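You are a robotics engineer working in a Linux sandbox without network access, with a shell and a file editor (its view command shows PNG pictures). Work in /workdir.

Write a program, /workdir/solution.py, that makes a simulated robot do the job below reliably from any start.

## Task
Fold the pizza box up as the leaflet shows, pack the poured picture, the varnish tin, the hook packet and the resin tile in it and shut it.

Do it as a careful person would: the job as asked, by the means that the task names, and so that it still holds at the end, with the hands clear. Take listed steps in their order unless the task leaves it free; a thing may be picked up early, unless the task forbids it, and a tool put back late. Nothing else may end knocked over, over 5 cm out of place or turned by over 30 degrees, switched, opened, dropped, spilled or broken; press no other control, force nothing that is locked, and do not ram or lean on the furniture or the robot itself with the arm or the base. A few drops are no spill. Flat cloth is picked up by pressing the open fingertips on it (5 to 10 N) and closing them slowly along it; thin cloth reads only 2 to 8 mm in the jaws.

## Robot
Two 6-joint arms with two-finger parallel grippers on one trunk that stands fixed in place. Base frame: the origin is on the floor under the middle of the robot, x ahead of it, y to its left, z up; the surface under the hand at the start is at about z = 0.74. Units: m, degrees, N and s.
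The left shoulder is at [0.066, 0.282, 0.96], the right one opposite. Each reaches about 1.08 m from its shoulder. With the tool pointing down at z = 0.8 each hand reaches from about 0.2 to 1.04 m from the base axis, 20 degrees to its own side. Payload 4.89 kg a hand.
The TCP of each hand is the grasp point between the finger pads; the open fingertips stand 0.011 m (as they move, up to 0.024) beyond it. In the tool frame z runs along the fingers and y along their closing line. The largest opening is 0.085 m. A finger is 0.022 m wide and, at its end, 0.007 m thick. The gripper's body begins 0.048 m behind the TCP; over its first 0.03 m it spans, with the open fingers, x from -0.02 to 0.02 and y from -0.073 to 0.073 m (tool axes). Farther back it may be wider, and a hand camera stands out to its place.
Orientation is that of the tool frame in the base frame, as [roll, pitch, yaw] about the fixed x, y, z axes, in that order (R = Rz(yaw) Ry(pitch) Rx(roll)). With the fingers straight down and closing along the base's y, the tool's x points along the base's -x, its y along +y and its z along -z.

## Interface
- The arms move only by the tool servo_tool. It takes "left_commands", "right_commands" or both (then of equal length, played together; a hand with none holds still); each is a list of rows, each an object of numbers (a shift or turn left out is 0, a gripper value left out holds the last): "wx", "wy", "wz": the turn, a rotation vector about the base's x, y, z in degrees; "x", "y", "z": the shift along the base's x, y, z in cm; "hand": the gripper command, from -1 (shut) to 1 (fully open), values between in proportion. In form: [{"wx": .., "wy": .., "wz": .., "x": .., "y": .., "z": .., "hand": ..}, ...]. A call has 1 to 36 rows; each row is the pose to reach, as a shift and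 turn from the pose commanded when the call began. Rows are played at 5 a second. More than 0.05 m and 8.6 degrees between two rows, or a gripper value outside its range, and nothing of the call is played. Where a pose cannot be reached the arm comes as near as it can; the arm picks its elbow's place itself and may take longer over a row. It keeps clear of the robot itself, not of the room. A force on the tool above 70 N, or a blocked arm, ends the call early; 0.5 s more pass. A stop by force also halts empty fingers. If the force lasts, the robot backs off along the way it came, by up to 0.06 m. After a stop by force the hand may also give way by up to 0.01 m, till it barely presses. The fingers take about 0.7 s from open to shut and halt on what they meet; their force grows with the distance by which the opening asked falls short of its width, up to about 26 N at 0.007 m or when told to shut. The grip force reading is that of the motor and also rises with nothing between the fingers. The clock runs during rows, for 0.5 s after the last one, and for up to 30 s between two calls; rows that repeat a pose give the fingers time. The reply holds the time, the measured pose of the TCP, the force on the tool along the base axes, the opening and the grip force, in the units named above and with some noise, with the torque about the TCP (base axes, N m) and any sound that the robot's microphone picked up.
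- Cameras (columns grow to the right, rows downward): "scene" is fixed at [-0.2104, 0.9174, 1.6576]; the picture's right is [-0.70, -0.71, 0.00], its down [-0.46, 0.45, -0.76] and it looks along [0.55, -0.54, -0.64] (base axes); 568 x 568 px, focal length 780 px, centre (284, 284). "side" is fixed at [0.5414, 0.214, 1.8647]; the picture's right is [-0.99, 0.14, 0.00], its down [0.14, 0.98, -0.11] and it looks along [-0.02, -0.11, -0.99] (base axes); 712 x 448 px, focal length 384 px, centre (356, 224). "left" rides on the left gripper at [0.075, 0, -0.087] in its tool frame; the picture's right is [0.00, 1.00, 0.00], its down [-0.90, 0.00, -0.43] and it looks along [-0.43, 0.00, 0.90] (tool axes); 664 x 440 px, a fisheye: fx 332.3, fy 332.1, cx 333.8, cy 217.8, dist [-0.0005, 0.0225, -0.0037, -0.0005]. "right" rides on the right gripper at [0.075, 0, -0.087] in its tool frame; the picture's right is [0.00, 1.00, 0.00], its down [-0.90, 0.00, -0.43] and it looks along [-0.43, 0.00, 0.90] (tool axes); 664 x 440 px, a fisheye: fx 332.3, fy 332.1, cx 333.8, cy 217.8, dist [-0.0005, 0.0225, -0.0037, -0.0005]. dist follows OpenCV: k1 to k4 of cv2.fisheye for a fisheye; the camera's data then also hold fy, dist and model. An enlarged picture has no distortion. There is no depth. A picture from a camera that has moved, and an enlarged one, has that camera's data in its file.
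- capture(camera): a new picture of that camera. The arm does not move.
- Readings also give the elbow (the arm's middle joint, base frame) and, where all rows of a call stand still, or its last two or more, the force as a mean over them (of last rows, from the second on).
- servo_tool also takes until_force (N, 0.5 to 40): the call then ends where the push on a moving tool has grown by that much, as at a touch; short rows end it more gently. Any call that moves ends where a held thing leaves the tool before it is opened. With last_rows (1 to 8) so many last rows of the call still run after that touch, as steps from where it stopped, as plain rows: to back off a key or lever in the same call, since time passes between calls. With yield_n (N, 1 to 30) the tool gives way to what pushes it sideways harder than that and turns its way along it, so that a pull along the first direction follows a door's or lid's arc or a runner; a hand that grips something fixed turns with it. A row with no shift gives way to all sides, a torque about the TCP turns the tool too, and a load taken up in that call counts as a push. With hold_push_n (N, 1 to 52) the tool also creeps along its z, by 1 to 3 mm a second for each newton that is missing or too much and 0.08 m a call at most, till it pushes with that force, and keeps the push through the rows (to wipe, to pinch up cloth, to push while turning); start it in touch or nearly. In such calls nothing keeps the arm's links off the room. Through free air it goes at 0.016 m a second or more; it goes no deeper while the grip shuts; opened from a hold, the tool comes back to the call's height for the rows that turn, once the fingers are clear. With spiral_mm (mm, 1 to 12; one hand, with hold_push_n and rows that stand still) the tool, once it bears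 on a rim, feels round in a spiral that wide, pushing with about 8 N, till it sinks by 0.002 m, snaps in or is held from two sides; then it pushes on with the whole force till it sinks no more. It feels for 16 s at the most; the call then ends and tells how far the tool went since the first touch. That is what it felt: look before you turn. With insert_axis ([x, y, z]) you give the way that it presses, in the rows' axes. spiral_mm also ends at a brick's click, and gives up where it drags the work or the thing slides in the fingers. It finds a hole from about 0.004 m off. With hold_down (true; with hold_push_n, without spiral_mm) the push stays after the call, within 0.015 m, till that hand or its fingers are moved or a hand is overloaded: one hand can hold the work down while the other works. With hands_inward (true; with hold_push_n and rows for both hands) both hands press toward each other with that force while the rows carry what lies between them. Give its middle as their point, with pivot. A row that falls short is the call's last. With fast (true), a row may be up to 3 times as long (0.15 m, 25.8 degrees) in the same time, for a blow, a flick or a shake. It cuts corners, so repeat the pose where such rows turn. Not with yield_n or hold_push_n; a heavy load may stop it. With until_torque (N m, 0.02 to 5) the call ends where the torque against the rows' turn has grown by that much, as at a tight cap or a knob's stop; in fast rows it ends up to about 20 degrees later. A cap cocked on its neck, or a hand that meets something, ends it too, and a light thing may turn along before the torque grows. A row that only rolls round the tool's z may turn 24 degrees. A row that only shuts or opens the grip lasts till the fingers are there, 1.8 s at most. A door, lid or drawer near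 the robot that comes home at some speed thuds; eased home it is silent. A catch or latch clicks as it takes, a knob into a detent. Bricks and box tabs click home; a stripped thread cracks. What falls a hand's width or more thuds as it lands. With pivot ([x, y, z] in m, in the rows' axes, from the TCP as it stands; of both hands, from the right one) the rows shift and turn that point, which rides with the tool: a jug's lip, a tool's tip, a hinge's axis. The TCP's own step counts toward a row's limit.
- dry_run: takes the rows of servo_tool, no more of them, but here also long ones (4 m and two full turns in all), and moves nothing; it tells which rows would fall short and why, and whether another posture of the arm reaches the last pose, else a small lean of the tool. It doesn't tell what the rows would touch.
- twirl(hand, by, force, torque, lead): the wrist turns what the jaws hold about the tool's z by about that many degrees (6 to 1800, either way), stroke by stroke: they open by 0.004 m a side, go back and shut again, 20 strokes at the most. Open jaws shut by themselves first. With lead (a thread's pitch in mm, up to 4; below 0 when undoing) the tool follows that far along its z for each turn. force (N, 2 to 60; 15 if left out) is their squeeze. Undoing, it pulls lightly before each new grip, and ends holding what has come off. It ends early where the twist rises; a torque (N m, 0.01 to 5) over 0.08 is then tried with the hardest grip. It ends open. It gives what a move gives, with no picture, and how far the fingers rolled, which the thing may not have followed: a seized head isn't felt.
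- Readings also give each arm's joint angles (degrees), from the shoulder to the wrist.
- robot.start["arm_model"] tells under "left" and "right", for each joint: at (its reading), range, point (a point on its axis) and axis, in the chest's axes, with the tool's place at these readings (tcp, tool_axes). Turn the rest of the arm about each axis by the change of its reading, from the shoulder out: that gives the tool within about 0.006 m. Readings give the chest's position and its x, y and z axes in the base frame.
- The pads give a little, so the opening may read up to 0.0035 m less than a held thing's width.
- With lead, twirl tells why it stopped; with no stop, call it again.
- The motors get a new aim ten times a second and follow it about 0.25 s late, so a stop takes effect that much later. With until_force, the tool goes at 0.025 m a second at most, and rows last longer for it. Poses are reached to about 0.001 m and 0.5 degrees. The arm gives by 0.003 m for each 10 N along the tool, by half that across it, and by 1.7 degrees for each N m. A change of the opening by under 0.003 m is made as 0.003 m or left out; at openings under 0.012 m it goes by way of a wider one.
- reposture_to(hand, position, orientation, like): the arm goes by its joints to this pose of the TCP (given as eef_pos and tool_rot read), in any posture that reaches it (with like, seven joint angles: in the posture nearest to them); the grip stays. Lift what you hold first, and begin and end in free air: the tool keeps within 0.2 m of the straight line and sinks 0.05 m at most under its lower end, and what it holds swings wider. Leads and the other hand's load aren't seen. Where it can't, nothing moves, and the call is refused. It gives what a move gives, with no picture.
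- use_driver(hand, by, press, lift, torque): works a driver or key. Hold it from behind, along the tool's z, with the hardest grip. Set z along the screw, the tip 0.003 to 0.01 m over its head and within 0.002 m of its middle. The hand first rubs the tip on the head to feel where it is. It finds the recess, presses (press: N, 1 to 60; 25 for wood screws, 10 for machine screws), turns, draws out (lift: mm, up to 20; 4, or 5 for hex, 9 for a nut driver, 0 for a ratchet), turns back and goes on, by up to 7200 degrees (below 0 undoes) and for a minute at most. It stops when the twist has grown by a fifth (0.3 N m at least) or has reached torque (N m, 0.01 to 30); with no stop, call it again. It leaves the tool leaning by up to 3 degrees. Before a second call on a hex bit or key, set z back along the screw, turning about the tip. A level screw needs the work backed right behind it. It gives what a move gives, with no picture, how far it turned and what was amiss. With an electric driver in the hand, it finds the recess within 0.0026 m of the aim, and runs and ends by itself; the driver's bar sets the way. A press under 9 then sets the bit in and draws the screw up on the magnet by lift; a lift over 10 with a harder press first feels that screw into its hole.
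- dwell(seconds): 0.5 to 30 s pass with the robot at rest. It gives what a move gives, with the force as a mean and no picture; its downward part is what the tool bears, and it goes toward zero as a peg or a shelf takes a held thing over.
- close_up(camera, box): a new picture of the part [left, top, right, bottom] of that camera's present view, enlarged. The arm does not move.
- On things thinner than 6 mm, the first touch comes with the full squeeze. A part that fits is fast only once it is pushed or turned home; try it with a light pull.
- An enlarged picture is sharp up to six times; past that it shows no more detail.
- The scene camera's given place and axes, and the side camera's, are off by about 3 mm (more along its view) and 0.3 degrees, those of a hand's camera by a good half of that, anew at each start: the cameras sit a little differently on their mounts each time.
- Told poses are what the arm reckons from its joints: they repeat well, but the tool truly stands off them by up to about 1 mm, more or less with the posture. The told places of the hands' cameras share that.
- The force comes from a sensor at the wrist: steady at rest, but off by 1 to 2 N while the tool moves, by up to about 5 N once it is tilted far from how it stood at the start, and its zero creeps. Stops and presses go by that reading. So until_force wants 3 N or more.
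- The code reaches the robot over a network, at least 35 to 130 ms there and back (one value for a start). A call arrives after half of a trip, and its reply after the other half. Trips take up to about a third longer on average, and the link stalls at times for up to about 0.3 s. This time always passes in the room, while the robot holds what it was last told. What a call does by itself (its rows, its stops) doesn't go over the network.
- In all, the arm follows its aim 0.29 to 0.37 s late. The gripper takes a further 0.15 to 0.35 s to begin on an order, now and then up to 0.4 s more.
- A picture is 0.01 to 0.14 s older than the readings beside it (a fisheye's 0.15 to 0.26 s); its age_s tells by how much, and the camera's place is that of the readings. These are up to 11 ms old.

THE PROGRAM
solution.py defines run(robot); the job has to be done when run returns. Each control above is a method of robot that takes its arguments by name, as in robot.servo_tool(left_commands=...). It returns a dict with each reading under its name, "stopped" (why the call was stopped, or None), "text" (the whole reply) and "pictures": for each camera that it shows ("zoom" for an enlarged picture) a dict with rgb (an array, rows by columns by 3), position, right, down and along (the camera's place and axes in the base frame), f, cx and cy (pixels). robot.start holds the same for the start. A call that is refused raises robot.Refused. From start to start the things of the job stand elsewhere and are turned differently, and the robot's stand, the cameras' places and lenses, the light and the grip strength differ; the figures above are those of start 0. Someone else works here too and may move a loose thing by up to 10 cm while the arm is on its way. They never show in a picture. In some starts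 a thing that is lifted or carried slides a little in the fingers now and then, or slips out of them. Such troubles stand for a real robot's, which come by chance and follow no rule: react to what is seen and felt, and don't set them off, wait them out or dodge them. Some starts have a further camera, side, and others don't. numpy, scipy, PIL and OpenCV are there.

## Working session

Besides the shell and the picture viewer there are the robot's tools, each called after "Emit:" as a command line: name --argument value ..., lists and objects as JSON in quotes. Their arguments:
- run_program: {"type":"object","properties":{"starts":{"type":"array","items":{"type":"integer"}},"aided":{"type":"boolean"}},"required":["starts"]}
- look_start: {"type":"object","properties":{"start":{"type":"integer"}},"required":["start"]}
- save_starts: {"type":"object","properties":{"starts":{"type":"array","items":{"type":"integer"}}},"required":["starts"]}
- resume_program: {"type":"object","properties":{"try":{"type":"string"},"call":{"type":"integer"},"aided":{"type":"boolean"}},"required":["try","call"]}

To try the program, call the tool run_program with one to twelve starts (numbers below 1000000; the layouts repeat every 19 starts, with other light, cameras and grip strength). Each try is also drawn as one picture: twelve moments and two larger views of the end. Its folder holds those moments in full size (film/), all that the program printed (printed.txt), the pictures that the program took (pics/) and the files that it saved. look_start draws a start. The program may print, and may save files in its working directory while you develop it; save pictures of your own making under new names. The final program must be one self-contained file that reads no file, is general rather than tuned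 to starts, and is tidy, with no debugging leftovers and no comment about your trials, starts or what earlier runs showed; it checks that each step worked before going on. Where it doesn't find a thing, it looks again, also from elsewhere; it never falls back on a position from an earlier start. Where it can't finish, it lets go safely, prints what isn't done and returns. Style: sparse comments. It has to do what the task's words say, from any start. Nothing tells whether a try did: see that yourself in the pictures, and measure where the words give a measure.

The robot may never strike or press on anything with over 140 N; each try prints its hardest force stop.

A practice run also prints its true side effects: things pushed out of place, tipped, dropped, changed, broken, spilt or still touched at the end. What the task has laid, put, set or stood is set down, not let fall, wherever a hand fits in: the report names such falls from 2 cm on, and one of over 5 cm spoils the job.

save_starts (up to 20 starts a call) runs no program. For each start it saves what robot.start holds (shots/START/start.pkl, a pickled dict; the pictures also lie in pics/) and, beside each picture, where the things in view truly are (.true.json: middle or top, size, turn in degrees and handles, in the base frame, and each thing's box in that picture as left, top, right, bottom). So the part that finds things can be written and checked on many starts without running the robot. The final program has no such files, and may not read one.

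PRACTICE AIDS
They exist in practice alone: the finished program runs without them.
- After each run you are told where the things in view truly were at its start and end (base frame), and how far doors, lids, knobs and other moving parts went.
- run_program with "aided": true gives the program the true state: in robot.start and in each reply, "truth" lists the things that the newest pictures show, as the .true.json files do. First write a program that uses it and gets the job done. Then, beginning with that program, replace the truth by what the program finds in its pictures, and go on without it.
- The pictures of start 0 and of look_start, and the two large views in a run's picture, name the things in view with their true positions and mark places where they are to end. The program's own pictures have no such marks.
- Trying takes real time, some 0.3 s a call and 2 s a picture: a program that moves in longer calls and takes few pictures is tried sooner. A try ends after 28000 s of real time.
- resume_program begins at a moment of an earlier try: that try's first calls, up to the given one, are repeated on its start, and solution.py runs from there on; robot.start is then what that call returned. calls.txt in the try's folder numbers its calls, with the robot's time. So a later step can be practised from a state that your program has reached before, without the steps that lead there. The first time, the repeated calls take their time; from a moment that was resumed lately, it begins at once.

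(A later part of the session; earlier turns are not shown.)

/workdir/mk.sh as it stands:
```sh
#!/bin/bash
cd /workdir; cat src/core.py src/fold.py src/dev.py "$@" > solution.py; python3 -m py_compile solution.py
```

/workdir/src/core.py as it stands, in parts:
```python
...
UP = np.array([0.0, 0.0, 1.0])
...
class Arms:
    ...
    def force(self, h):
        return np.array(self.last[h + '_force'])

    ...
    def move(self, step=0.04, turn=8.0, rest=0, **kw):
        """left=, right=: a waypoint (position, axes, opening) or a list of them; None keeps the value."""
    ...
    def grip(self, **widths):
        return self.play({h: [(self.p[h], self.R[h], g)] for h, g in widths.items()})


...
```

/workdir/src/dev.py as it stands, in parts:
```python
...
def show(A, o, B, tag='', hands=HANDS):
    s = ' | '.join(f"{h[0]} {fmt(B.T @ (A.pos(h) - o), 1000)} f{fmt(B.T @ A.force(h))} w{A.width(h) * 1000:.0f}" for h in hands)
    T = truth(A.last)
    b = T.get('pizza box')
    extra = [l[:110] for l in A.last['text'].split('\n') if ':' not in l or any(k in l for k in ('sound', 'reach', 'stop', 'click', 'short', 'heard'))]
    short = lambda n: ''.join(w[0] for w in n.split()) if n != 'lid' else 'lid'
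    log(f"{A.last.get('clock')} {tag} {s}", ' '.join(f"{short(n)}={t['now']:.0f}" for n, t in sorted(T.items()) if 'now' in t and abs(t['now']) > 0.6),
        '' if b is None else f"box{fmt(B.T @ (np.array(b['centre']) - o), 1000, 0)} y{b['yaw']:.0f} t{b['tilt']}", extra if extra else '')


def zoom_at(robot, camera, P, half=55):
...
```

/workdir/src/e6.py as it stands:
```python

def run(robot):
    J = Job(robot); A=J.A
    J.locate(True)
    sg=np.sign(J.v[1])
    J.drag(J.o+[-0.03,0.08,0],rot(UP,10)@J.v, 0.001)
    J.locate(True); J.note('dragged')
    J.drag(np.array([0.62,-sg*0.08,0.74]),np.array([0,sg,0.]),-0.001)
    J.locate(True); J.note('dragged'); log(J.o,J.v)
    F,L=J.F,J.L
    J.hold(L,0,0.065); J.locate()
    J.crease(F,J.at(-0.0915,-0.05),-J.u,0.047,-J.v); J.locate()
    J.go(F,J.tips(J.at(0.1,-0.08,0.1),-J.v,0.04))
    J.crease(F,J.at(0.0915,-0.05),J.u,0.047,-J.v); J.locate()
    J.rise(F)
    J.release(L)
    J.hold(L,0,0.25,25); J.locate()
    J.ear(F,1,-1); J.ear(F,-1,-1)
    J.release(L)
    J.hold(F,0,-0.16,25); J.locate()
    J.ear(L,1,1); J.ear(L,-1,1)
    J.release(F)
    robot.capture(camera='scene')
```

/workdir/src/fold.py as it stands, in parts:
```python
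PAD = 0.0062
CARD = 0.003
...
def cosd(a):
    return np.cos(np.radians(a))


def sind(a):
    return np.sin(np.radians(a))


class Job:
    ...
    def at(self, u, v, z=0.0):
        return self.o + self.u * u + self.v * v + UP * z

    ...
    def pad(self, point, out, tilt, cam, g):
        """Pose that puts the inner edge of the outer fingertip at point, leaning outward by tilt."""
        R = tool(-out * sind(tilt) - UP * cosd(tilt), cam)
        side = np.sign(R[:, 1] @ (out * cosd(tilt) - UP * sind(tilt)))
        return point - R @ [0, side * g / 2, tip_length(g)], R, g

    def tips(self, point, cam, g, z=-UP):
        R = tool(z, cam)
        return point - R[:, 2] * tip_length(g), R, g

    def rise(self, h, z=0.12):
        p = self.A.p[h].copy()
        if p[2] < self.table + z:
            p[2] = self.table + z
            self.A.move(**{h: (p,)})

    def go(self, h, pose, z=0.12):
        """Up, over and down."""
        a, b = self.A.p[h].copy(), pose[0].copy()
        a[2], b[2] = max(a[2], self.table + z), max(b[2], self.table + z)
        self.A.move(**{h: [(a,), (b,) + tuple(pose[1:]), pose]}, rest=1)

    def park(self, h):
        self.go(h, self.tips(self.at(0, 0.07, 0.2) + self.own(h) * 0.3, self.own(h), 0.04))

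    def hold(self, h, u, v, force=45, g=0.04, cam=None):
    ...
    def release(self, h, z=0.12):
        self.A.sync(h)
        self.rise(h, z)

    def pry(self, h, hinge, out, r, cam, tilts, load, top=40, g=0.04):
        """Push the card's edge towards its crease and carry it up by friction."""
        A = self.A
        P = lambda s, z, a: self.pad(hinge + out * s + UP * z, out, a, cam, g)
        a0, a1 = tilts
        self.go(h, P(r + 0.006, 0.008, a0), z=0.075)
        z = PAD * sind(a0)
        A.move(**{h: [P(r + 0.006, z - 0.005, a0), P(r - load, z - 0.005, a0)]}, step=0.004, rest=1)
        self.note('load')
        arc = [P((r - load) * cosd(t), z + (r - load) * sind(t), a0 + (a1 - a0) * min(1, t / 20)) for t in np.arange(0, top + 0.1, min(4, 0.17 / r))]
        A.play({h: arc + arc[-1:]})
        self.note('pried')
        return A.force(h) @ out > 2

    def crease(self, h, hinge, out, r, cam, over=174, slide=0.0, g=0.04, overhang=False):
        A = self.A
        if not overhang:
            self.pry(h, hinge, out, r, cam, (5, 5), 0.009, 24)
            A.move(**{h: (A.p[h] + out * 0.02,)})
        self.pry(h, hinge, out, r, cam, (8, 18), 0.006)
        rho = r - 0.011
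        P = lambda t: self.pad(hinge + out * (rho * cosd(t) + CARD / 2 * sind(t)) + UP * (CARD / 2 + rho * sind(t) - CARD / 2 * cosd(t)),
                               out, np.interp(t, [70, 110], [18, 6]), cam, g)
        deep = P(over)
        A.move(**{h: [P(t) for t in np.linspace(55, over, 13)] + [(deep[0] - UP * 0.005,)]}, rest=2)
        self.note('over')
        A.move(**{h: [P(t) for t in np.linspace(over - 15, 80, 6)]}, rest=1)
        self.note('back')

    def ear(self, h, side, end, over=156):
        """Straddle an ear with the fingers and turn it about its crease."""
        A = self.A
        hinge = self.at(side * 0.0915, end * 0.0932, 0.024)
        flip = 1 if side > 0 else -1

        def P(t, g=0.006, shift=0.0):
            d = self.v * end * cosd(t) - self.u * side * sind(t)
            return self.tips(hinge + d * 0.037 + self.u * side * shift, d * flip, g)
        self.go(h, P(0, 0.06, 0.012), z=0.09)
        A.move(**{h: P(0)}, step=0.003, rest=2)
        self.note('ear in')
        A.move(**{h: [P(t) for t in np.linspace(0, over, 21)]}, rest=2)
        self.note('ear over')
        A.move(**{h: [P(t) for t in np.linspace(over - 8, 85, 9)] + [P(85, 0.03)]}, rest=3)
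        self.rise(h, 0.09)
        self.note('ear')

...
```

Emit:
run_program --starts '[16]' --aided true

```text
start 16: the program crashed; ended at 0 s after 0 calls; force stops 0; side effects: none; picture: runs/016_start16/film.png
truly, at the start (base frame, m): pizza box middle [0.676, 0.068, 0.741], turned 178.0 degrees; poured picture middle [0.747, 0.437, 0.748], turned -102.0 degrees; pizza box inside top [0.676, 0.067, 0.743], turned 178.0 degrees; varnish tin middle [0.609, 0.4, 0.749], turned -152.0 degrees; hook packet middle [0.86, -0.256, 0.749], turned 78.0 degrees; resin tile middle [0.539, -0.411, 0.748], turned -135.0 degrees; pizza box lid middle [0.667, -0.168, 0.741], turned to 0.0 degrees (shut 90.0, open 0.0); pizza box lid flap middle [0.663, -0.279, 0.741], turned to 0.0 degrees (shut 90.0, open 0.0); pizza box right lid wing middle [0.562, -0.167, 0.741], turned to 0.0 degrees (shut 90.0, open 0.0); pizza box inner wall middle [0.682, 0.243, 0.741], turned to 0.0 degrees (shut 90.0, open 0.0); pizza box left lid wing middle [0.773, -0.175, 0.741], turned to 0.0 degrees (shut 90.0, open 0.0); pizza box right front ear middle [0.565, 0.195, 0.741], turned to -0.0 degrees (shut 90.0, open 0.0); pizza box wall top middle [0.681, 0.216, 0.741], turned to -0.0 degrees (shut 90.0, open 0.0); pizza box back wall middle [0.672, -0.052, 0.741], turned to -0.0 degrees (shut 90.0, open 0.0); pizza box front wall middle [0.68, 0.189, 0.741], turned to -0.0 degrees (shut 90.0, open 0.0); pizza box right back ear middle [0.556, -0.048, 0.741], turned to 0.0 degrees (shut 90.0, open 0.0)
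truly, at the end (base frame, m): pizza box middle [0.676, 0.068, 0.741], turned 178.0 degrees; poured picture middle [0.747, 0.437, 0.748], turned -102.0 degrees; pizza box inside top [0.676, 0.067, 0.743], turned 178.0 degrees; varnish tin middle [0.609, 0.4, 0.749], turned -152.0 degrees; hook packet middle [0.86, -0.256, 0.749], turned 78.0 degrees; resin tile middle [0.539, -0.411, 0.748], turned -135.0 degrees; pizza box lid middle [0.667, -0.168, 0.741], turned to 0.0 degrees (shut 90.0, open 0.0); pizza box lid flap middle [0.663, -0.279, 0.741], turned to 0.0 degrees (shut 90.0, open 0.0); pizza box right lid wing middle [0.562, -0.167, 0.741], turned to 0.0 degrees (shut 90.0, open 0.0); pizza box inner wall middle [0.682, 0.243, 0.741], turned to 0.0 degrees (shut 90.0, open 0.0); pizza box left lid wing middle [0.773, -0.175, 0.741], turned to 0.0 degrees (shut 90.0, open 0.0); pizza box right front ear middle [0.565, 0.195, 0.741], turned to -0.0 degrees (shut 90.0, open 0.0); pizza box wall top middle [0.681, 0.216, 0.741], turned to -0.0 degrees (shut 90.0, open 0.0); pizza box back wall middle [0.672, -0.052, 0.741], turned to -0.0 degrees (shut 90.0, open 0.0); pizza box front wall middle [0.68, 0.189, 0.741], turned to -0.0 degrees (shut 90.0, open 0.0); pizza box right back ear middle [0.556, -0.048, 0.741], turned to 0.0 degrees (shut 90.0, open 0.0)
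truly, parts that move: pizza box lid turns from 90 (shut) to 0 (open) degrees: 0 at the start, 0 to 0 on the way, 0 at the end; pizza box lid flap turns from 90 (shut) to 0 (open) degrees: 0 at the start, 0 to 0 on the way, 0 at the end; pizza box right lid wing turns from 90 (shut) to 0 (open) degrees: 0 at the start, 0 to 0 on the way, 0 at the end; pizza box inner wall turns from 90 (shut) to 0 (open) degrees: 0 at the start, 0 to 0 on the way, 0 at the end; pizza box left lid wing turns from 90 (shut) to 0 (open) degrees: 0 at the start, 0 to 0 on the way, 0 at the end; pizza box right front ear turns from 90 (shut) to 0 (open) degrees: -0 at the start, -0 to -0 on the way, -0 at the end; pizza box wall top turns from 90 (shut) to 0 (open) degrees: -0 at the start, -0 to -0 on the way, -0 at the end; pizza box back wall turns from 90 (shut) to 0 (open) degrees: -0 at the start, -0 to -0 on the way, -0 at the end
Traceback (most recent call last):
  File "solution.py", line 356, in run
    J.locate(True)
    ^^^^^^^^
AttributeError: 'Job' object has no attribute 'locate'
```

```bash
cd /workdir; ./L | cut -c1-230
```

```text
/workdir/runs/016_start16cat: /workdir/runs/016_start16/log.txt: No such file or directory
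```

```bash
cd /workdir; printf '\n\nJob.note = dev_note\nJob.locate = dev_locate\n' >> src/dev.py; ./mk.sh src/e6.py; tail -32 solution.py | head -12
```

```text
            v = unit(d * [1, 1, 0])
    self.set_frame(o, v)


EDGES = {16: 0.445, 17: 0.465, 2: 0.575}


Job.note = dev_note
Job.locate = dev_locate

def run(robot):
    J = Job(robot); A=J.A
```

Emit:
run_program --starts '[16]' --aided true

```text
start 16: the program ran to its end; ended at 163 s after 72 calls; force stops 0; side effects: none; picture: runs/017_start16/film.png
truly, at the start (base frame, m): pizza box middle [0.676, 0.068, 0.741], turned 178.0 degrees; poured picture middle [0.747, 0.437, 0.748], turned -102.0 degrees; pizza box inside top [0.676, 0.067, 0.743], turned 178.0 degrees; varnish tin middle [0.609, 0.4, 0.749], turned -152.0 degrees; hook packet middle [0.86, -0.256, 0.749], turned 78.0 degrees; resin tile middle [0.539, -0.411, 0.748], turned -135.0 degrees; pizza box lid middle [0.667, -0.168, 0.741], turned to 0.0 degrees (shut 90.0, open 0.0); pizza box lid flap middle [0.663, -0.279, 0.741], turned to 0.0 degrees (shut 90.0, open 0.0); pizza box right lid wing middle [0.562, -0.167, 0.741], turned to 0.0 degrees (shut 90.0, open 0.0); pizza box inner wall middle [0.682, 0.243, 0.741], turned to 0.0 degrees (shut 90.0, open 0.0); pizza box left lid wing middle [0.773, -0.175, 0.741], turned to 0.0 degrees (shut 90.0, open 0.0); pizza box right front ear middle [0.565, 0.195, 0.741], turned to -0.0 degrees (shut 90.0, open 0.0); pizza box wall top middle [0.681, 0.216, 0.741], turned to -0.0 degrees (shut 90.0, open 0.0); pizza box back wall middle [0.672, -0.052, 0.741], turned to -0.0 degrees (shut 90.0, open 0.0); pizza box front wall middle [0.68, 0.189, 0.741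], turned to -0.0 degrees (shut 90.0, open 0.0); pizza box right back ear middle [0.556, -0.048, 0.741], turned to 0.0 degrees (shut 90.0, open 0.0)
truly, at the end (base frame, m): pizza box middle [0.634, 0.089, 0.742], turned -177.0 degrees; poured picture middle [0.747, 0.437, 0.748], turned -102.0 degrees; pizza box inside top [0.634, 0.087, 0.743], turned -177.0 degrees; varnish tin middle [0.609, 0.4, 0.749], turned -152.0 degrees; hook packet middle [0.86, -0.256, 0.749], turned 78.0 degrees; resin tile middle [0.539, -0.411, 0.748], turned -135.0 degrees; pizza box back wall middle [0.64, -0.032, 0.741], turned to 0.2 degrees (shut 90.0, open 0.0); pizza box right back ear middle [0.525, -0.037, 0.742], turned to 0.2 degrees (shut 90.0, open 0.0); pizza box wall top middle [0.627, 0.237, 0.742], turned to 0.4 degrees (shut 90.0, open 0.0); pizza box inner wall middle [0.626, 0.263, 0.742], turned to 0.2 degrees (shut 90.0, open 0.0); pizza box front wall middle [0.628, 0.209, 0.742], turned to -0.8 degrees (shut 90.0, open 0.0); pizza box left front ear middle [0.696, 0.191, 0.77], turned to 78.7 degrees (shut 90.0, open 0.0); pizza box left back ear middle [0.708, -0.007, 0.769], turned to 77.8 degrees (shut 90.0, open 0.0); pizza box right side middle [0.519, 0.083, 0.742], turned to 0.3 degrees (shut 90.0, open 0.0); pizza box right front ear middle [0.513, 0.205, 0.742], turned to 0.1 degrees (shut 90.0, open 0.0); pizza box lid middle [0.646, -0.147, 0.741], turned to 0.0 degrees (shut 90.0, open 0.0)
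truly, parts that move: pizza box lid turns from 90 (shut) to 0 (open) degrees: 0 at the start, -0.1 to 0.4 on the way, 0 at the end; pizza box lid flap turns from 90 (shut) to 0 (open) degrees: 0 at the start, 0 to 0 on the way, 0 at the end; pizza box right lid wing turns from 90 (shut) to 0 (open) degrees: 0 at the start, 0 to 0 on the way, 0 at the end; pizza box inner wall turns from 90 (shut) to 0 (open) degrees: 0 at the start, 0 to 0.3 on the way, 0.2 at the end; pizza box left lid wing turns from 90 (shut) to 0 (open) degrees: 0 at the start, 0 to 0 on the way, 0 at the end; pizza box right front ear turns from 90 (shut) to 0 (open) degrees: -0 at the start, -0 to 0.1 on the way, 0.1 at the end; pizza box wall top turns from 90 (shut) to 0 (open) degrees: -0 at the start, -0 to 0.5 on the way, 0.4 at the end; pizza box back wall turns from 90 (shut) to 0 (open) degrees: -0 at the start, -0.6 to 0.2 on the way, 0.2 at the end
```

```bash
cd /workdir; ./L | cut -c1-230
```

```text
/workdir/runs/017_start16
5.5 drag0 l [-0.1 -39.8 25.6] f[-1.5 -0.7 9.0] w41 | r [0.2 240.0 24.8] f[-1.4 0.8 7.5] w41  box[0 0 1] y178 t0 
8.8 drag1 l [0.4 -38.0 25.5] f[0.4 3.2 8.8] w41 | r [0.2 241.1 25.0] f[-1.2 4.0 8.3] w41  box[11 11 1] y-175 t0 
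10.1 dragged l [-12.6 -50.0 122.1] f[-0.2 -0.3 -0.1] w40 | r [3.6 229.7 122.4] f[-0.5 0.7 0.0] w40  box[0 0 2] y-175 t0 
13.3 drag0 l [0.2 -40.4 25.6] f[-0.8 -0.5 4.6] w40 | r [0.2 239.9 24.9] f[-0.9 0.2 4.2] w40  box[0 0 1] y-175 t0 
16.7 drag1 l [0.4 -40.7 25.8] f[0.2 -1.8 4.7] w40 | r [-0.3 240.0 25.0] f[1.4 -1.6 5.1] w41  box[14 -9 1] y-178 t0 
18.0 dragged l [-12.3 -31.4 122.8] f[-0.3 0.4 -0.3] w40 | r [-24.1 248.5 122.6] f[-0.5 -0.0 0.1] w40  box[0 0 2] y-178 t0 
[0.633 0.089 0.74 ] [ 0.0426441  -0.99909033  0.        ]
25.0 hold l [-12.8 -31.7 123.2] f[0.1 0.3 -0.3] w40 | r [0.8 64.8 23.6] f[-5.9 2.9 44.5] w45  box[0 0 1] y-178 t0 
31.4 load l [-116.8 -49.7 23.9] f[-17.0 -0.5 14.3] w45 | r [0.5 64.8 23.6] f[-4.9 2.4 43.5] w45  box[1 0 1] y-178 t0 
33.7 pried l [-113.2 -50.8 36.2] f[-12.1 -3.3 -2.8] w43 | r [1.5 64.8 23.7] f[-3.3 3.0 43.5] w45 rs=15 box[4 0 1] y-178 t0 
38.6 load l [-117.5 -49.4 25.1] f[-8.0 -1.5 13.2] w42 | r [1.6 64.7 23.7] f[-3.1 2.5 43.2] w44  box[4 0 1] y-178 t0 
41.9 pried l [-110.8 -49.6 54.7] f[-0.9 0.4 0.0] w40 | r [1.8 64.7 23.7] f[-3.3 2.7 43.5] w45  box[4 0 1] y-178 t0 
45.8 over l [-37.7 -49.6 28.0] f[-0.2 -0.1 3.1] w40 | r [1.8 64.6 23.7] f[-3.0 2.2 43.1] w45  box[4 0 1] y-178 t0 
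47.9 back l [-85.7 -50.1 64.0] f[-0.5 0.7 0.3] w40 | r [1.8 64.6 23.7] f[-3.2 2.3 43.3] w45  box[4 0 1] y-178 t0 
55.5 load l [117.7 -50.2 24.0] f[13.7 -0.7 4.8] w44 | r [-1.7 64.5 23.6] f[-3.7 1.5 45.1] w45  box[-1 -0 1] y-178 t0 
57.7 pried l [113.6 -51.4 39.6] f[13.5 -2.6 -1.7] w44 | r [-2.0 64.5 23.6] f[-4.0 1.4 45.7] w45 ls=19 box[-2 -0 1] y-177 t0 
63.0 load l [118.6 -49.5 25.7] f[4.7 -0.7 6.1] w42 | r [-2.2 64.5 23.6] f[-3.9 1.2 45.2] w45 ls=4 box[-2 -0 1] y-177 t0 
66.3 pried l [113.5 -49.8 54.5] f[7.2 0.9 -2.7] w42 | r [-2.1 64.4 23.6] f[-4.1 1.3 45.5] w45 ls=37 box[-2 -0 1] y-177 t0 
70.8 over l [44.1 -49.8 35.0] f[8.7 -0.3 13.8] w45 | r [-2.3 64.4 23.6] f[-3.9 0.8 45.1] w45 lbe=-67 lfe=-67 ls=158 box[-2 -0 1] y-177 t0 
73.6 back l [85.5 -49.9 63.8] f[-0.1 0.4 -0.2] w40 | r [-2.2 64.4 23.6] f[-3.7 1.4 44.9] w45 lbe=-33 lfe=-33 ls=82 box[-2 -0 1] y-177 t0 
83.8 hold l [88.8 -48.2 119.4] f[0.3 0.2 -0.5] w40 | r [0.2 250.0 24.6] f[-2.9 0.2 24.4] w41 lbe=-33 lfe=-33 ls=82 box[-1 1 2] y-177 t0 
88.0 ear in l [92.5 -129.8 48.0] f[0.8 0.1 -0.3] w5 | r [1.2 249.1 24.6] f[-2.5 -0.2 24.1] w41 lfe=2 ls=86 box[0 0 2] y-177 t0 
93.3 ear over l [76.2 -58.4 48.1] f[-2.1 -0.0 -0.7] w7 | r [1.2 249.1 24.6] f[-2.7 -0.1 23.7] w41 lfe=150 ls=83 box[0 0 2] y-177 t0 
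98.1 ear l [55.4 -96.2 89.8] f[0.1 0.5 -0.5] w30 | r [1.2 249.1 24.6] f[-2.8 0.3 24.4] w41 lfe=79 ls=81 box[0 0 2] y-177 t0 
104.1 ear in l [-91.0 -129.5 47.7] f[-0.2 0.3 -0.3] w7 | r [1.3 249.1 24.5] f[-3.3 -0.2 25.5] w42  box[0 0 2] y-177 t0 
109.4 ear over l [-76.1 -59.1 48.1] f[-0.3 -0.0 -0.1] w7 | r [1.3 249.1 24.5] f[-3.0 0.2 25.8] w42  box[0 0 2] y-177 t0 
114.2 ear l [-54.3 -96.2 89.7] f[-0.2 0.2 -0.3] w30 | r [1.3 249.1 24.5] f[-3.2 -0.1 25.2] w41 lfe=79 box[0 0 2] y-177 t0 
126.2 hold l [0.7 -159.8 25.1] f[-2.5 0.3 25.6] w42 | r [0.6 249.3 120.7] f[-0.2 -0.0 0.6] w39 lfe=79 box[0 0 2] y-177 t0 
130.7 ear in l [0.7 -159.8 25.1] f[-2.3 0.5 25.6] w42 | r [90.9 130.6 48.4] f[0.7 0.4 0.4] w6 lbe=4 lfe=79 ls=86 box[0 0 2] y-177 t0 
135.9 ear over l [0.8 -159.8 25.1] f[-2.4 0.5 25.6] w42 | r [75.8 58.3 48.4] f[-1.5 -2.6 0.9] w8 fw=-1 lbe=150 lfe=79 ls=83 box[0 0 2] y-177 t0 
143.0 ear l [0.7 -159.8 25.1] f[-2.3 0.4 25.3] w42 | r [54.1 97.1 90.1] f[-0.2 -0.3 0.8] w30 fw=-1 lbe=78 lfe=79 ls=81 box[0 0 2] y-177 t0 
149.6 ear in l [0.7 -159.8 25.1] f[-2.4 0.5 25.3] w42 | r [-91.2 130.5 48.3] f[-0.5 0.1 1.1] w6 fw=-1 lfe=79 box[0 0 2] y-177 t0 
154.9 ear over l [0.7 -159.8 25.1] f[-2.3 0.4 25.5] w42 | r [-76.1 59.2 48.5] f[0.1 0.6 1.2] w6 fw=-1 lbe=78 lfe=79 ls=81 box[0 0 2] y-177 t0 
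160.8 ear l [0.8 -159.8 25.1] f[-2.5 0.3 25.7] w42 | r [-53.9 96.3 89.2] f[-0.6 -0.3 0.9] w30 fw=-1 lbe=78 lfe=79 box[0 0 2] y-177 t0 
```

```bash
cd /workdir
python3 - <<'E'
s=open('src/fold.py').read()
a=s.index("    def crease("); b=s.index("    def ear(")
s=s[:a]+'''    def lift(self, h, hinge, out, r, cam, loads=(0.010, 0.006), top=40):
        A = self.A
        for attempt in range(3):
            self.pry(h, hinge, out, r, cam, (5, 5), loads[0] + 0.002 * attempt, top)
            A.move(**{h: (A.p[h] + out * (0.012 + r * (1 - cosd(top)) + loads[0]),)})
            if self.pry(h, hinge, out, r, cam, (8, 18), loads[1], top):
                return True
        return False

    def crease(self, h, hinge, out, r, cam, over=174, g=0.04):
        A = self.A
        self.lift(h, hinge, out, r, cam)
        rho = r - 0.011
        P = lambda t: self.pad(hinge + out * (rho * cosd(t) + CARD / 2 * sind(t)) + UP * (CARD / 2 + rho * sind(t) - CARD / 2 * cosd(t)),
                               out, np.interp(t, [70, 110], [18, 6]), cam, g)
        A.move(**{h: [P(t) for t in np.linspace(55, over, 13)]}, rest=2)
        self.note('over')
        A.move(**{h: [P(t) for t in np.linspace(over - 15, 80, 6)]}, rest=1)
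        self.note('back')

    def raise_front(self):
        A, h, out, cam = self.A, self.F, -self.v, -self.u
        hinge = self.at(0, -0.0965)
        self.lift(h, hinge, out, 0.0995, cam, (0.007, 0.006), 30)
        P = lambda s, z, a: self.pad(hinge - out * s + UP * z, out, a, cam, 0.04)
        A.move(**{h: [P(-0.085 * cosd(t), 0.085 * sind(t), 18) for t in np.linspace(40, 95, 8)]}, rest=1)
        self.note('front up')
        A.move(**{h: [P(0.038 * sind(t), 0.051 + 0.038 * cosd(t), 18) for t in np.linspace(25, 100, 7)]}, rest=1)
        self.note('rolled')
        A.move(**{h: [P(0.03, 0.075, 18), P(-0.02, 0.085, 18), P(-0.06, 0.085, 18)]}, rest=1)
        self.note('let go')

    def tuck_front(self):
        A, h, out, cam = self.A, self.F, -self.v, -self.u
        hinge = self.at(0, -0.0965)

        def P(s, z, a, g):
            return self.pad(hinge - out * (s - g * cosd(a)) + UP * (z - g * sind(a)), out, a, cam, g)

        def Q(t):
            rho = np.interp(t, [90, 150], [0.030, 0.027])
            s, z = 0.0067 + rho * sind(t) - 0.0015 * cosd(t), 0.0496 + rho * cosd(t) + 0.0015 * sind(t)
            a = np.interp(t, [90, 150], [25, 0])
            return P(s, z, a, (s + 0.0015) / cosd(a))
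        self.go(h, P(-0.06, 0.074, 25, 0.042), z=0.135)
        A.move(**{h: [P(0.018, 0.074, 25, 0.042), P(0.030, 0.064, 25, 0.042), Q(90)]}, step=0.008, rest=1)
        self.note('90')
        for lo, hi in ((95, 120), (125, 150), (155, 180)):
            A.move(**{h: [Q(t) for t in np.linspace(lo, hi, 6)]}, rest=3)
            self.note(f'{hi}')
        A.grip(**{h: 0.004})
        self.note('squeezed')
        A.grip(**{h: 0.03})
        self.rise(h)
        self.note('front done')

'''+s[b:]
s=s.replace("return A.force(h) @ out > 2","return A.force(h) @ out > 1.2")
open('src/fold.py','w').write(s)
E
cat > src/e6.py <<'E'

def run(robot):
    J = Job(robot); A=J.A
    J.locate(True)
    F,L=J.F,J.L
    J.hold(L,0,0.065); J.locate()
    J.crease(F,J.at(-0.0915,-0.05),-J.u,0.047,-J.v,170); J.locate()
    J.go(F,J.tips(J.at(0.1,-0.08,0.1),-J.v,0.04))
    J.crease(F,J.at(0.0915,-0.05),J.u,0.047,-J.v,170); J.locate()
    J.rise(F)
    J.release(L)
    J.hold(L,0,0.25,25); J.locate()
    J.ear(F,1,-1); J.ear(F,-1,-1)
    J.release(L)
    J.hold(F,0,-0.16,25); J.locate()
    J.ear(L,1,1); J.ear(L,-1,1)
    J.release(F)
    J.hold(L,0,0.055,35); J.locate()
    J.raise_front(); J.locate()
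    robot.capture(camera='scene')
    J.tuck_front()
    J.release(L); J.park(L); J.park(F)
    zoom_at(robot,'scene',J.at(0,0,0.02),90)
E
./mk.sh src/e6.py
```

```text
(no output)
```

Emit:
run_program --starts '[16]' --aided true

```text
start 16: the program ran to its end; ended at 222 s after 94 calls; force stops 0; side effects: none; picture: runs/018_start16/film.png
truly, at the start (base frame, m): pizza box middle [0.676, 0.068, 0.741], turned 178.0 degrees; poured picture middle [0.747, 0.437, 0.748], turned -102.0 degrees; pizza box inside top [0.676, 0.067, 0.743], turned 178.0 degrees; varnish tin middle [0.609, 0.4, 0.749], turned -152.0 degrees; hook packet middle [0.86, -0.256, 0.749], turned 78.0 degrees; resin tile middle [0.539, -0.411, 0.748], turned -135.0 degrees; pizza box lid middle [0.667, -0.168, 0.741], turned to 0.0 degrees (shut 90.0, open 0.0); pizza box lid flap middle [0.663, -0.279, 0.741], turned to 0.0 degrees (shut 90.0, open 0.0); pizza box right lid wing middle [0.562, -0.167, 0.741], turned to 0.0 degrees (shut 90.0, open 0.0); pizza box inner wall middle [0.682, 0.243, 0.741], turned to 0.0 degrees (shut 90.0, open 0.0); pizza box left lid wing middle [0.773, -0.175, 0.741], turned to 0.0 degrees (shut 90.0, open 0.0); pizza box right front ear middle [0.565, 0.195, 0.741], turned to -0.0 degrees (shut 90.0, open 0.0); pizza box wall top middle [0.681, 0.216, 0.741], turned to -0.0 degrees (shut 90.0, open 0.0); pizza box back wall middle [0.672, -0.052, 0.741], turned to -0.0 degrees (shut 90.0, open 0.0); pizza box front wall middle [0.68, 0.189, 0.741], turned to -0.0 degrees (shut 90.0, open 0.0); pizza box right back ear middle [0.556, -0.048, 0.741], turned to 0.0 degrees (shut 90.0, open 0.0)
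truly, at the end (base frame, m): pizza box middle [0.678, 0.067, 0.742], turned 178.0 degrees; poured picture middle [0.747, 0.437, 0.748], turned -102.0 degrees; pizza box inside top [0.678, 0.065, 0.743], turned 178.0 degrees; varnish tin middle [0.609, 0.4, 0.749], turned -152.0 degrees; hook packet middle [0.86, -0.256, 0.749], turned 78.0 degrees; resin tile middle [0.539, -0.411, 0.748], turned -135.0 degrees; pizza box inner wall middle [0.681, 0.173, 0.802], turned to 33.3 degrees (shut 90.0, open 0.0); pizza box wall top middle [0.681, 0.192, 0.783], turned to 52.9 degrees (shut 90.0, open 0.0); pizza box lid flap middle [0.668, -0.281, 0.742], turned to 0.0 degrees (shut 90.0, open 0.0); pizza box front wall middle [0.681, 0.178, 0.76], turned to 51.7 degrees (shut 90.0, open 0.0); pizza box left front ear middle [0.749, 0.164, 0.771], turned to 78.2 degrees (shut 90.0, open 0.0); pizza box right front ear middle [0.612, 0.167, 0.771], turned to 78.6 degrees (shut 90.0, open 0.0); pizza box lid middle [0.671, -0.17, 0.741], turned to -0.0 degrees (shut 90.0, open 0.0); pizza box right lid wing middle [0.565, -0.17, 0.742], turned to 0.0 degrees (shut 90.0, open 0.0); pizza box left lid wing middle [0.777, -0.176, 0.742], turned to 0.0 degrees (shut 90.0, open 0.0); pizza box left side middle [0.775, 0.064, 0.765], turned to 77.2 degrees (shut 90.0, open 0.0)
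truly, parts that move: pizza box lid turns from 90 (shut) to 0 (open) degrees: 0 at the start, 0 to 0.9 on the way, -0 at the end; pizza box lid flap turns from 90 (shut) to 0 (open) degrees: 0 at the start, 0 to 0 on the way, 0 at the end; pizza box right lid wing turns from 90 (shut) to 0 (open) degrees: 0 at the start, 0 to 0 on the way, 0 at the end; pizza box inner wall turns from 90 (shut) to 0 (open) degrees: 0 at the start, 0 to 63.5 on the way, 33.3 at the end; pizza box left lid wing turns from 90 (shut) to 0 (open) degrees: 0 at the start, 0 to 0 on the way, 0 at the end; pizza box right front ear turns from 90 (shut) to 0 (open) degrees: -0 at the start, -38.6 to 149.9 on the way, 78.6 at the end; pizza box wall top turns from 90 (shut) to 0 (open) degrees: -0 at the start, -0.1 to 95.9 on the way, 52.9 at the end; pizza box back wall turns from 90 (shut) to 0 (open) degrees: -0 at the start, -1.1 to 0.2 on the way, 0 at the end
```

```bash
cd /workdir; ./L | cut -c1-250 | grep -v "ear in\|ear over"
```

```text
/workdir/runs/018_start16
8.9 hold l [-92.3 -271.9 294.2] f[0.2 0.2 0.3] w85 | r [0.3 64.7 24.0] f[-4.2 2.0 44.6] w44  box[-0 -1 1] y178 t0 
16.9 load l [-116.0 -50.4 23.8] f[-18.6 -1.2 12.8] w45 | r [0.3 65.9 24.0] f[-3.2 1.3 43.2] w44  box[1 1 1] y178 t0 
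20.2 pried l [-106.3 -51.3 47.5] f[-14.4 -4.1 1.6] w44 | r [1.8 66.4 23.7] f[-1.1 1.8 42.2] w44 rs=29 box[5 1 1] y177 t0 
25.7 load l [-117.2 -49.5 25.4] f[-7.8 0.6 12.3] w42 | r [1.9 66.4 23.6] f[-0.5 1.6 42.6] w44 rs=9 box[5 1 1] y177 t0 
29.0 pried l [-112.2 -50.1 53.3] f[-5.2 0.2 -3.1] w41 | r [2.0 66.3 23.6] f[-0.9 1.8 43.1] w44 rs=35 box[5 1 1] y177 t0 
33.4 over l [-39.3 -49.1 42.2] f[-7.9 -0.5 17.8] w43 | r [2.1 66.3 23.5] f[-1.1 1.6 44.4] w44 rbe=-38 rfe=-39 rs=150 box[5 1 1] y177 t0 
36.1 back l [-85.8 -49.6 63.7] f[-0.1 0.3 0.2] w40 | r [2.2 66.3 23.6] f[-1.9 1.8 45.4] w44 rbe=-18 rfe=-18 rs=78 box[5 1 1] y177 t0 
43.7 load l [116.8 -51.2 24.1] f[14.7 -1.3 3.5] w44 | r [-2.3 65.6 23.5] f[-2.8 2.1 46.3] w45 rbe=-18 rs=78 box[-1 0 1] y178 t0 
47.0 pried l [106.7 -51.7 51.0] f[12.5 -3.0 1.9] w43 | r [-2.7 65.6 23.5] f[-3.1 2.4 46.6] w45 ls=34 rbe=-18 rs=78 box[-3 0 1] y178 t0 
51.9 load l [118.2 -50.2 25.7] f[4.7 0.9 7.1] w42 | r [-2.9 65.4 23.7] f[-3.1 2.1 46.4] w45 ls=11 rbe=-18 rs=78 box[-3 0 1] y178 t0 
55.2 pried l [112.1 -50.1 54.1] f[4.4 1.2 -4.5] w41 | r [-2.7 65.4 23.7] f[-3.4 1.9 46.7] w45 ls=38 rbe=-18 rs=78 box[-3 0 1] y178 t0 
59.5 over l [42.7 -49.7 43.9] f[6.1 -0.4 15.1] w43 | r [-2.9 65.4 23.7] f[-3.2 1.7 45.7] w45 lbe=-27 lfe=-27 ls=146 rbe=-18 rfe=-18 rs=78 box[-3 0 1] y178 t0 
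61.6 back l [85.5 -50.1 64.3] f[0.1 -0.0 -0.4] w41 | r [-2.9 65.3 23.7] f[-3.3 1.9 46.3] w45 lbe=-9 lfe=-9 ls=77 rbe=-18 rs=78 box[-3 0 1] y178 t0 
71.9 hold l [90.0 -48.6 119.8] f[0.7 0.2 -0.4] w41 | r [0.3 250.2 24.3] f[-2.7 0.9 25.4] w42 lbe=-9 lfe=-9 ls=77 rbe=-18 box[0 0 2] y178 t0 
88.9 ear l [54.9 -96.6 90.3] f[-0.2 0.4 -0.3] w30 | r [2.0 250.2 24.3] f[-2.5 0.5 24.8] w42 lfe=78 ls=77 box[0 0 2] y178 t0 
105.2 ear l [-54.2 -96.5 90.4] f[-0.3 0.0 -0.6] w30 | r [2.0 250.2 24.3] f[-2.8 0.5 25.1] w42 bw=-1 lid=1 rfe=78 rs=78 box[0 0 2] y178 t0 
117.3 hold l [0.4 -159.7 25.3] f[-3.7 -0.5 24.6] w42 | r [1.5 250.4 120.5] f[-0.1 0.1 0.9] w40 bw=-1 lfe=78 lid=1 rfe=78 box[0 0 2] y178 t0 
135.2 ear l [0.4 -159.7 25.3] f[-3.3 -0.6 24.9] w42 | r [55.0 96.0 89.2] f[0.2 0.2 0.4] w30 fw=-1 lbe=78 lfe=78 ls=77 rbe=-18 rfe=78 box[0 0 2] y178 t0 
153.6 ear l [0.4 -159.7 25.2] f[-3.2 -0.4 24.5] w42 | r [-55.4 96.4 90.2] f[-0.1 0.0 0.2] w30 lbe=78 lfe=78 rbe=78 rfe=78 rs=78 box[0 1 2] y178 t0 
165.5 hold l [-0.2 -159.6 120.7] f[0.0 0.5 0.0] w39 | r [-0.5 54.5 24.2] f[-2.7 0.9 34.6] w42 lbe=78 lfe=78 ls=77 rbe=78 rfe=78 rs=78 box[0 0 1] y178 t0 
173.5 load l [1.1 -175.5 23.8] f[-0.5 -14.3 9.1] w44 | r [-0.2 54.7 24.2] f[-2.3 0.5 34.4] w42 lbe=78 lfe=78 ls=77 rbe=78 rfe=78 rs=78 box[0 1 1] y178 t0 
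178.0 pried l [1.0 -161.7 70.2] f[1.4 -7.5 1.5] w42 | r [-0.1 55.1 24.1] f[-2.8 1.8 35.0] w42 fw=14 iw=14 lbe=78 lfe=78 ls=77 rbe=78 rfe=78 rs=78 wt=15 box[0 1 1] y178 t0 
182.9 load l [0.8 -176.7 25.4] f[-0.5 -10.5 9.4] w43 | r [-0.2 55.1 24.1] f[-2.4 1.9 34.7] w42 fw=1 lbe=78 lfe=78 ls=77 rbe=78 rfe=78 rs=78 box[0 1 1] y178 t0 
187.4 pried l [0.7 -168.3 74.6] f[0.5 -6.1 1.1] w42 | r [0.0 55.3 24.1] f[-2.8 2.4 35.0] w42 fw=18 iw=11 lbe=78 lfe=78 ls=77 rbe=78 rfe=78 rs=78 wt=12 box[0 1 1] y178 t0 
189.9 front up l [0.3 -77.3 113.6] f[1.7 -2.3 3.0] w41 | r [0.0 55.3 24.1] f[-2.8 2.0 35.3] w42 fw=62 iw=18 lbe=78 lfe=80 ls=76 rbe=78 rfe=81 rs=77 wt=47 box[0 1 1] y178 t0 
192.8 rolled l [0.6 -47.0 74.1] f[1.6 -1.3 4.1] w44 | r [0.0 55.3 24.1] f[-2.6 2.2 35.0] w42 fw=92 iw=18 lbe=78 lfe=115 ls=79 rbe=78 rfe=113 rs=80 wt=58 box[0 1 1] y178 t0 
194.6 let go l [0.3 -144.7 112.8] f[-0.4 -0.1 0.1] w40 | r [0.0 55.3 24.1] f[-2.5 3.3 35.1] w42 fw=46 iw=7 lbe=78 lfe=78 ls=77 rbe=78 rfe=78 rs=79 wt=29 box[0 1 1] y178 t0 
200.7 90 l [0.8 -87.9 68.1] f[-1.0 -2.2 13.5] w45 | r [-0.5 54.4 24.1] f[-2.1 1.1 34.2] w42 fw=94 iw=19 lbe=78 lfe=116 ls=80 rbe=78 rfe=115 rs=80 wt=58 box[0 0 1] y178 t0 
203.8 120 l [0.8 -84.4 68.1] f[-4.6 4.1 26.3] w40 | r [-0.6 54.4 24.1] f[-1.9 0.8 33.5] w42 fw=92 iw=30 lbe=78 lfe=116 ls=86 rbe=78 rfe=116 rs=86 wt=63 box[0 0 1] y178 t0 
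206.3 150 l [0.7 -81.9 72.5] f[-9.1 6.1 44.9] w28 | r [-0.5 54.3 24.1] f[-2.2 2.1 34.8] w43 fw=91 iw=48 lbe=78 lfe=115 ls=88 rbe=78 rfe=115 rs=88 wt=53 box[0 0 1] y178 t0 
208.8 180 l [1.0 -89.6 50.0] f[1.1 6.6 5.1] w18 | r [-0.2 54.2 24.1] f[-2.1 0.3 34.2] w42 fw=89 iw=63 lbe=78 lfe=90 ls=90 rbe=78 rfe=90 rs=90 wt=96 box[0 0 1] y178 t0 
209.7 squeezed l [1.0 -89.6 50.0] f[0.9 6.3 4.4] w18 | r [-0.2 54.2 24.1] f[-2.2 0.2 34.4] w42 fw=89 iw=64 lbe=78 lfe=90 ls=90 rbe=78 rfe=90 rs=90 wt=96 box[0 0 1] y178 t0 
212.9 front done l [0.3 -93.0 119.7] f[0.3 0.2 -0.7] w30 | r [-0.1 54.2 24.1] f[-2.2 0.7 34.5] w42 fw=52 iw=33 lbe=78 lfe=78 ls=77 rbe=78 rfe=79 rs=79 wt=53 box[0 0 1] y178 t0 
```

```bash
cd /workdir
grep -n "16[0-9]\.[0-9] s" runs/018*/calls.txt
python3 - <<'E'
s=open('src/fold.py').read()
a=s.index("    def raise_front("); b=s.index("    def ear(")
s=s[:a]+'''    def raise_front(self):
        A, h, out, cam = self.A, self.F, -self.v, -self.u
        hinge = self.at(0, -0.0965)
        P = lambda s, z, a: self.pad(hinge - out * s + UP * z, out, a, cam, 0.04)
        self.pry(h, hinge, out, 0.0995, cam, (5, 5), 0.0045, 42)
        A.move(**{h: (A.p[h] + out * 0.045,)})
        self.note('free')
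        self.go(h, P(-0.106, 0.008, 8), z=0.075)
        A.move(**{h: [P(-0.106, -0.003, 8), P(-0.096, -0.003, 8), P(-0.095, 0.008, 20), P(-0.093, 0.02, 35)]}, step=0.004, rest=1)
        self.note('under')
        A.move(**{h: [P(-0.080, 0.032, 48), P(-0.047, 0.044, 48)]}, step=0.008, rest=1)
        self.note('in')
        A.move(**{h: [P(-0.064 * cosd(t) - 0.0015, 0.064 * sind(t), np.interp(t, [45, 90], [48, 18])) for t in np.linspace(50, 95, 7)]}, rest=1)
        self.note('front up')
        A.move(**{h: [P(-0.045, 0.06, 40), P(-0.1, 0.075, 45)]}, rest=1)
        self.note('let go')

    def tuck_front(self):
        A, h, out, cam = self.A, self.F, -self.v, -self.u
        hinge = self.at(0, -0.0965)

        def P(s, z, a, g):
            return self.pad(hinge - out * (s - g * cosd(a)) + UP * (z - g * sind(a)), out, a, cam, g)

        def push(s0, z0, rho, t, a, g=None):
            """The inner finger on a panel that leans inward by t from its crease at (s0, z0)."""
            d, n = np.array([sind(t), cosd(t)]), np.array([cosd(t), -sind(t)])
            across, up = np.array([cosd(a), sind(a)]), np.array([-sind(a), cosd(a)])
            corners = [0 * up, PAD * across, 0.0135 * across + 0.006 * up]
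            q = np.array([s0, z0]) + d * rho - n * (CARD / 2 + max(c @ n for c in corners))
            return P(q[0], q[1], a, (q[0] + CARD / 2) / cosd(a) if g is None else g)
        self.go(h, P(-0.105, 0.055, 45, 0.042), z=0.09)
        A.move(**{h: [push(0, 0.0015, 0.08, t, 45, 0.042) for t in np.linspace(-45, 4, 8)]}, step=0.012, rest=1)
        self.note('up')
        for lo, hi in ((15, 45), (55, 85)):
            A.move(**{h: [push(0.003, 0.0496, 0.032, t, np.interp(t, [15, 85], [45, 25]), 0.042) for t in np.linspace(lo, hi, 4)]}, rest=1)
            self.note(f'{hi}')
        for lo, hi in ((90, 105), (110, 120), (125, 150), (155, 180)):
            A.move(**{h: [push(0.0067, 0.0496, np.interp(t, [90, 120, 165], [0.03, 0.032, 0.04]), t, np.interp(t, [90, 160], [25, 0])) for t in np.linspace(lo, hi, 5)]}, rest=3)
            self.note(f'{hi}')
        A.grip(**{h: 0.0})
        A.move(**{h: (None,)}, rest=3)
        self.note('squeezed')
        A.grip(**{h: 0.03})
        self.rise(h)
        self.note('front done')

'''+s[b:]
open('src/fold.py','w').write(s)
s=open('src/dev.py').read()
s=s.replace("if 'now' in t and abs(t['now']) > 0.6)","if 'now' in t and abs(t['now']) > 0.6 and short(n) not in HIDE)").replace("EDGES = {","HIDE = ()\nEDGES = {")
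s=s.replace("""if ':' not in l or any(k in l for k in ('sound', 'reach', 'stop', 'click', 'short', 'heard'))]""","""if (':' not in l or any(k in l for k in ('sound', 'reach', 'stop', 'click', 'short', 'heard'))) and 'so far' not in l]""")
open('src/dev.py','w').write(s)
E
cat > src/e7.py <<'E'

HIDE=('lbe','rbe')
def run(robot):
    J = Job(robot); A=J.A
    J.locate(True)
    F,L=J.F,J.L
    J.raise_front(); J.locate()
    J.tuck_front()
    J.release(L); J.park(L); J.park(F)
    zoom_at(robot,'scene',J.at(0,0,0.02),90)
E
./mk.sh src/e7.py
```

```text
66:66 160.6 s servo_tool
67:67 161.9 s servo_tool
68:68 164.2 s servo_tool
69:69 165.5 s servo_tool
```

Emit:
resume_program --try "018_start16" --call 69 --aided true

```text
start 16: the program ran to its end; ended at 234 s after 29 calls; force stops 0; side effects: none; picture: runs/019_start16/film.png
truly, at the start (base frame, m): pizza box middle [0.676, 0.068, 0.741], turned 178.0 degrees; poured picture middle [0.747, 0.437, 0.748], turned -102.0 degrees; pizza box inside top [0.676, 0.067, 0.743], turned 178.0 degrees; varnish tin middle [0.609, 0.4, 0.749], turned -152.0 degrees; hook packet middle [0.86, -0.256, 0.749], turned 78.0 degrees; resin tile middle [0.539, -0.411, 0.748], turned -135.0 degrees; pizza box lid middle [0.667, -0.168, 0.741], turned to 0.0 degrees (shut 90.0, open 0.0); pizza box lid flap middle [0.663, -0.279, 0.741], turned to 0.0 degrees (shut 90.0, open 0.0); pizza box right lid wing middle [0.562, -0.167, 0.741], turned to 0.0 degrees (shut 90.0, open 0.0); pizza box inner wall middle [0.682, 0.243, 0.741], turned to 0.0 degrees (shut 90.0, open 0.0); pizza box left lid wing middle [0.773, -0.175, 0.741], turned to 0.0 degrees (shut 90.0, open 0.0); pizza box right front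 ear middle [0.565, 0.195, 0.741], turned to -0.0 degrees (shut 90.0, open 0.0); pizza box wall top middle [0.681, 0.216, 0.741], turned to -0.0 degrees (shut 90.0, open 0.0); pizza box back wall middle [0.672, -0.052, 0.741], turned to -0.0 degrees (shut 90.0, open 0.0); pizza box front wall middle [0.68, 0.189, 0.741], turned to -0.0 degrees (shut 90.0, open 0.0); pizza box right back ear middle [0.556, -0.048, 0.741], turned to 0.0 degrees (shut 90.0, open 0.0)
truly, at the end (base frame, m): pizza box middle [0.678, 0.067, 0.742], turned 178.0 degrees; poured picture middle [0.747, 0.437, 0.748], turned -102.0 degrees; pizza box inside top [0.678, 0.065, 0.743], turned 178.0 degrees; varnish tin middle [0.609, 0.4, 0.749], turned -152.0 degrees; hook packet middle [0.86, -0.256, 0.749], turned 78.0 degrees; resin tile middle [0.539, -0.411, 0.748], turned -135.0 degrees; pizza box inner wall middle [0.681, 0.18, 0.81], turned to 1.4 degrees (shut 90.0, open 0.0); pizza box wall top middle [0.681, 0.189, 0.785], turned to 51.9 degrees (shut 90.0, open 0.0); pizza box lid flap middle [0.668, -0.28, 0.742], turned to 0.0 degrees (shut 90.0, open 0.0); pizza box front wall middle [0.681, 0.177, 0.762], turned to 56.5 degrees (shut 90.0, open 0.0); pizza box left front ear middle [0.749, 0.164, 0.771], turned to 79.3 degrees (shut 90.0, open 0.0); pizza box right front ear middle [0.613, 0.167, 0.771], turned to 80.3 degrees (shut 90.0, open 0.0); pizza box lid middle [0.671, -0.169, 0.742], turned to -0.0 degrees (shut 90.0, open 0.0); pizza box right lid wing middle [0.566, -0.17, 0.742], turned to 0.0 degrees (shut 90.0, open 0.0); pizza box left lid wing middle [0.777, -0.175, 0.742], turned to 0.0 degrees (shut 90.0, open 0.0); pizza box left side middle [0.775, 0.064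, 0.765], turned to 77.1 degrees (shut 90.0, open 0.0)
truly, parts that move: pizza box lid turns from 90 (shut) to 0 (open) degrees: 0 at the start, 0 to 0.9 on the way, -0 at the end; pizza box lid flap turns from 90 (shut) to 0 (open) degrees: 0 at the start, 0 to 0 on the way, 0 at the end; pizza box right lid wing turns from 90 (shut) to 0 (open) degrees: 0 at the start, 0 to 0 on the way, 0 at the end; pizza box inner wall turns from 90 (shut) to 0 (open) degrees: 0 at the start, -0.1 to 13.7 on the way, 1.4 at the end; pizza box left lid wing turns from 90 (shut) to 0 (open) degrees: 0 at the start, 0 to 0 on the way, 0 at the end; pizza box right front ear turns from 90 (shut) to 0 (open) degrees: -0 at the start, -38.6 to 149.9 on the way, 80.3 at the end; pizza box wall top turns from 90 (shut) to 0 (open) degrees: -0 at the start, -0.4 to 91.5 on the way, 51.9 at the end; pizza box back wall turns from 90 (shut) to 0 (open) degrees: -0 at the start, -1.1 to 0.2 on the way, 0 at the end
```

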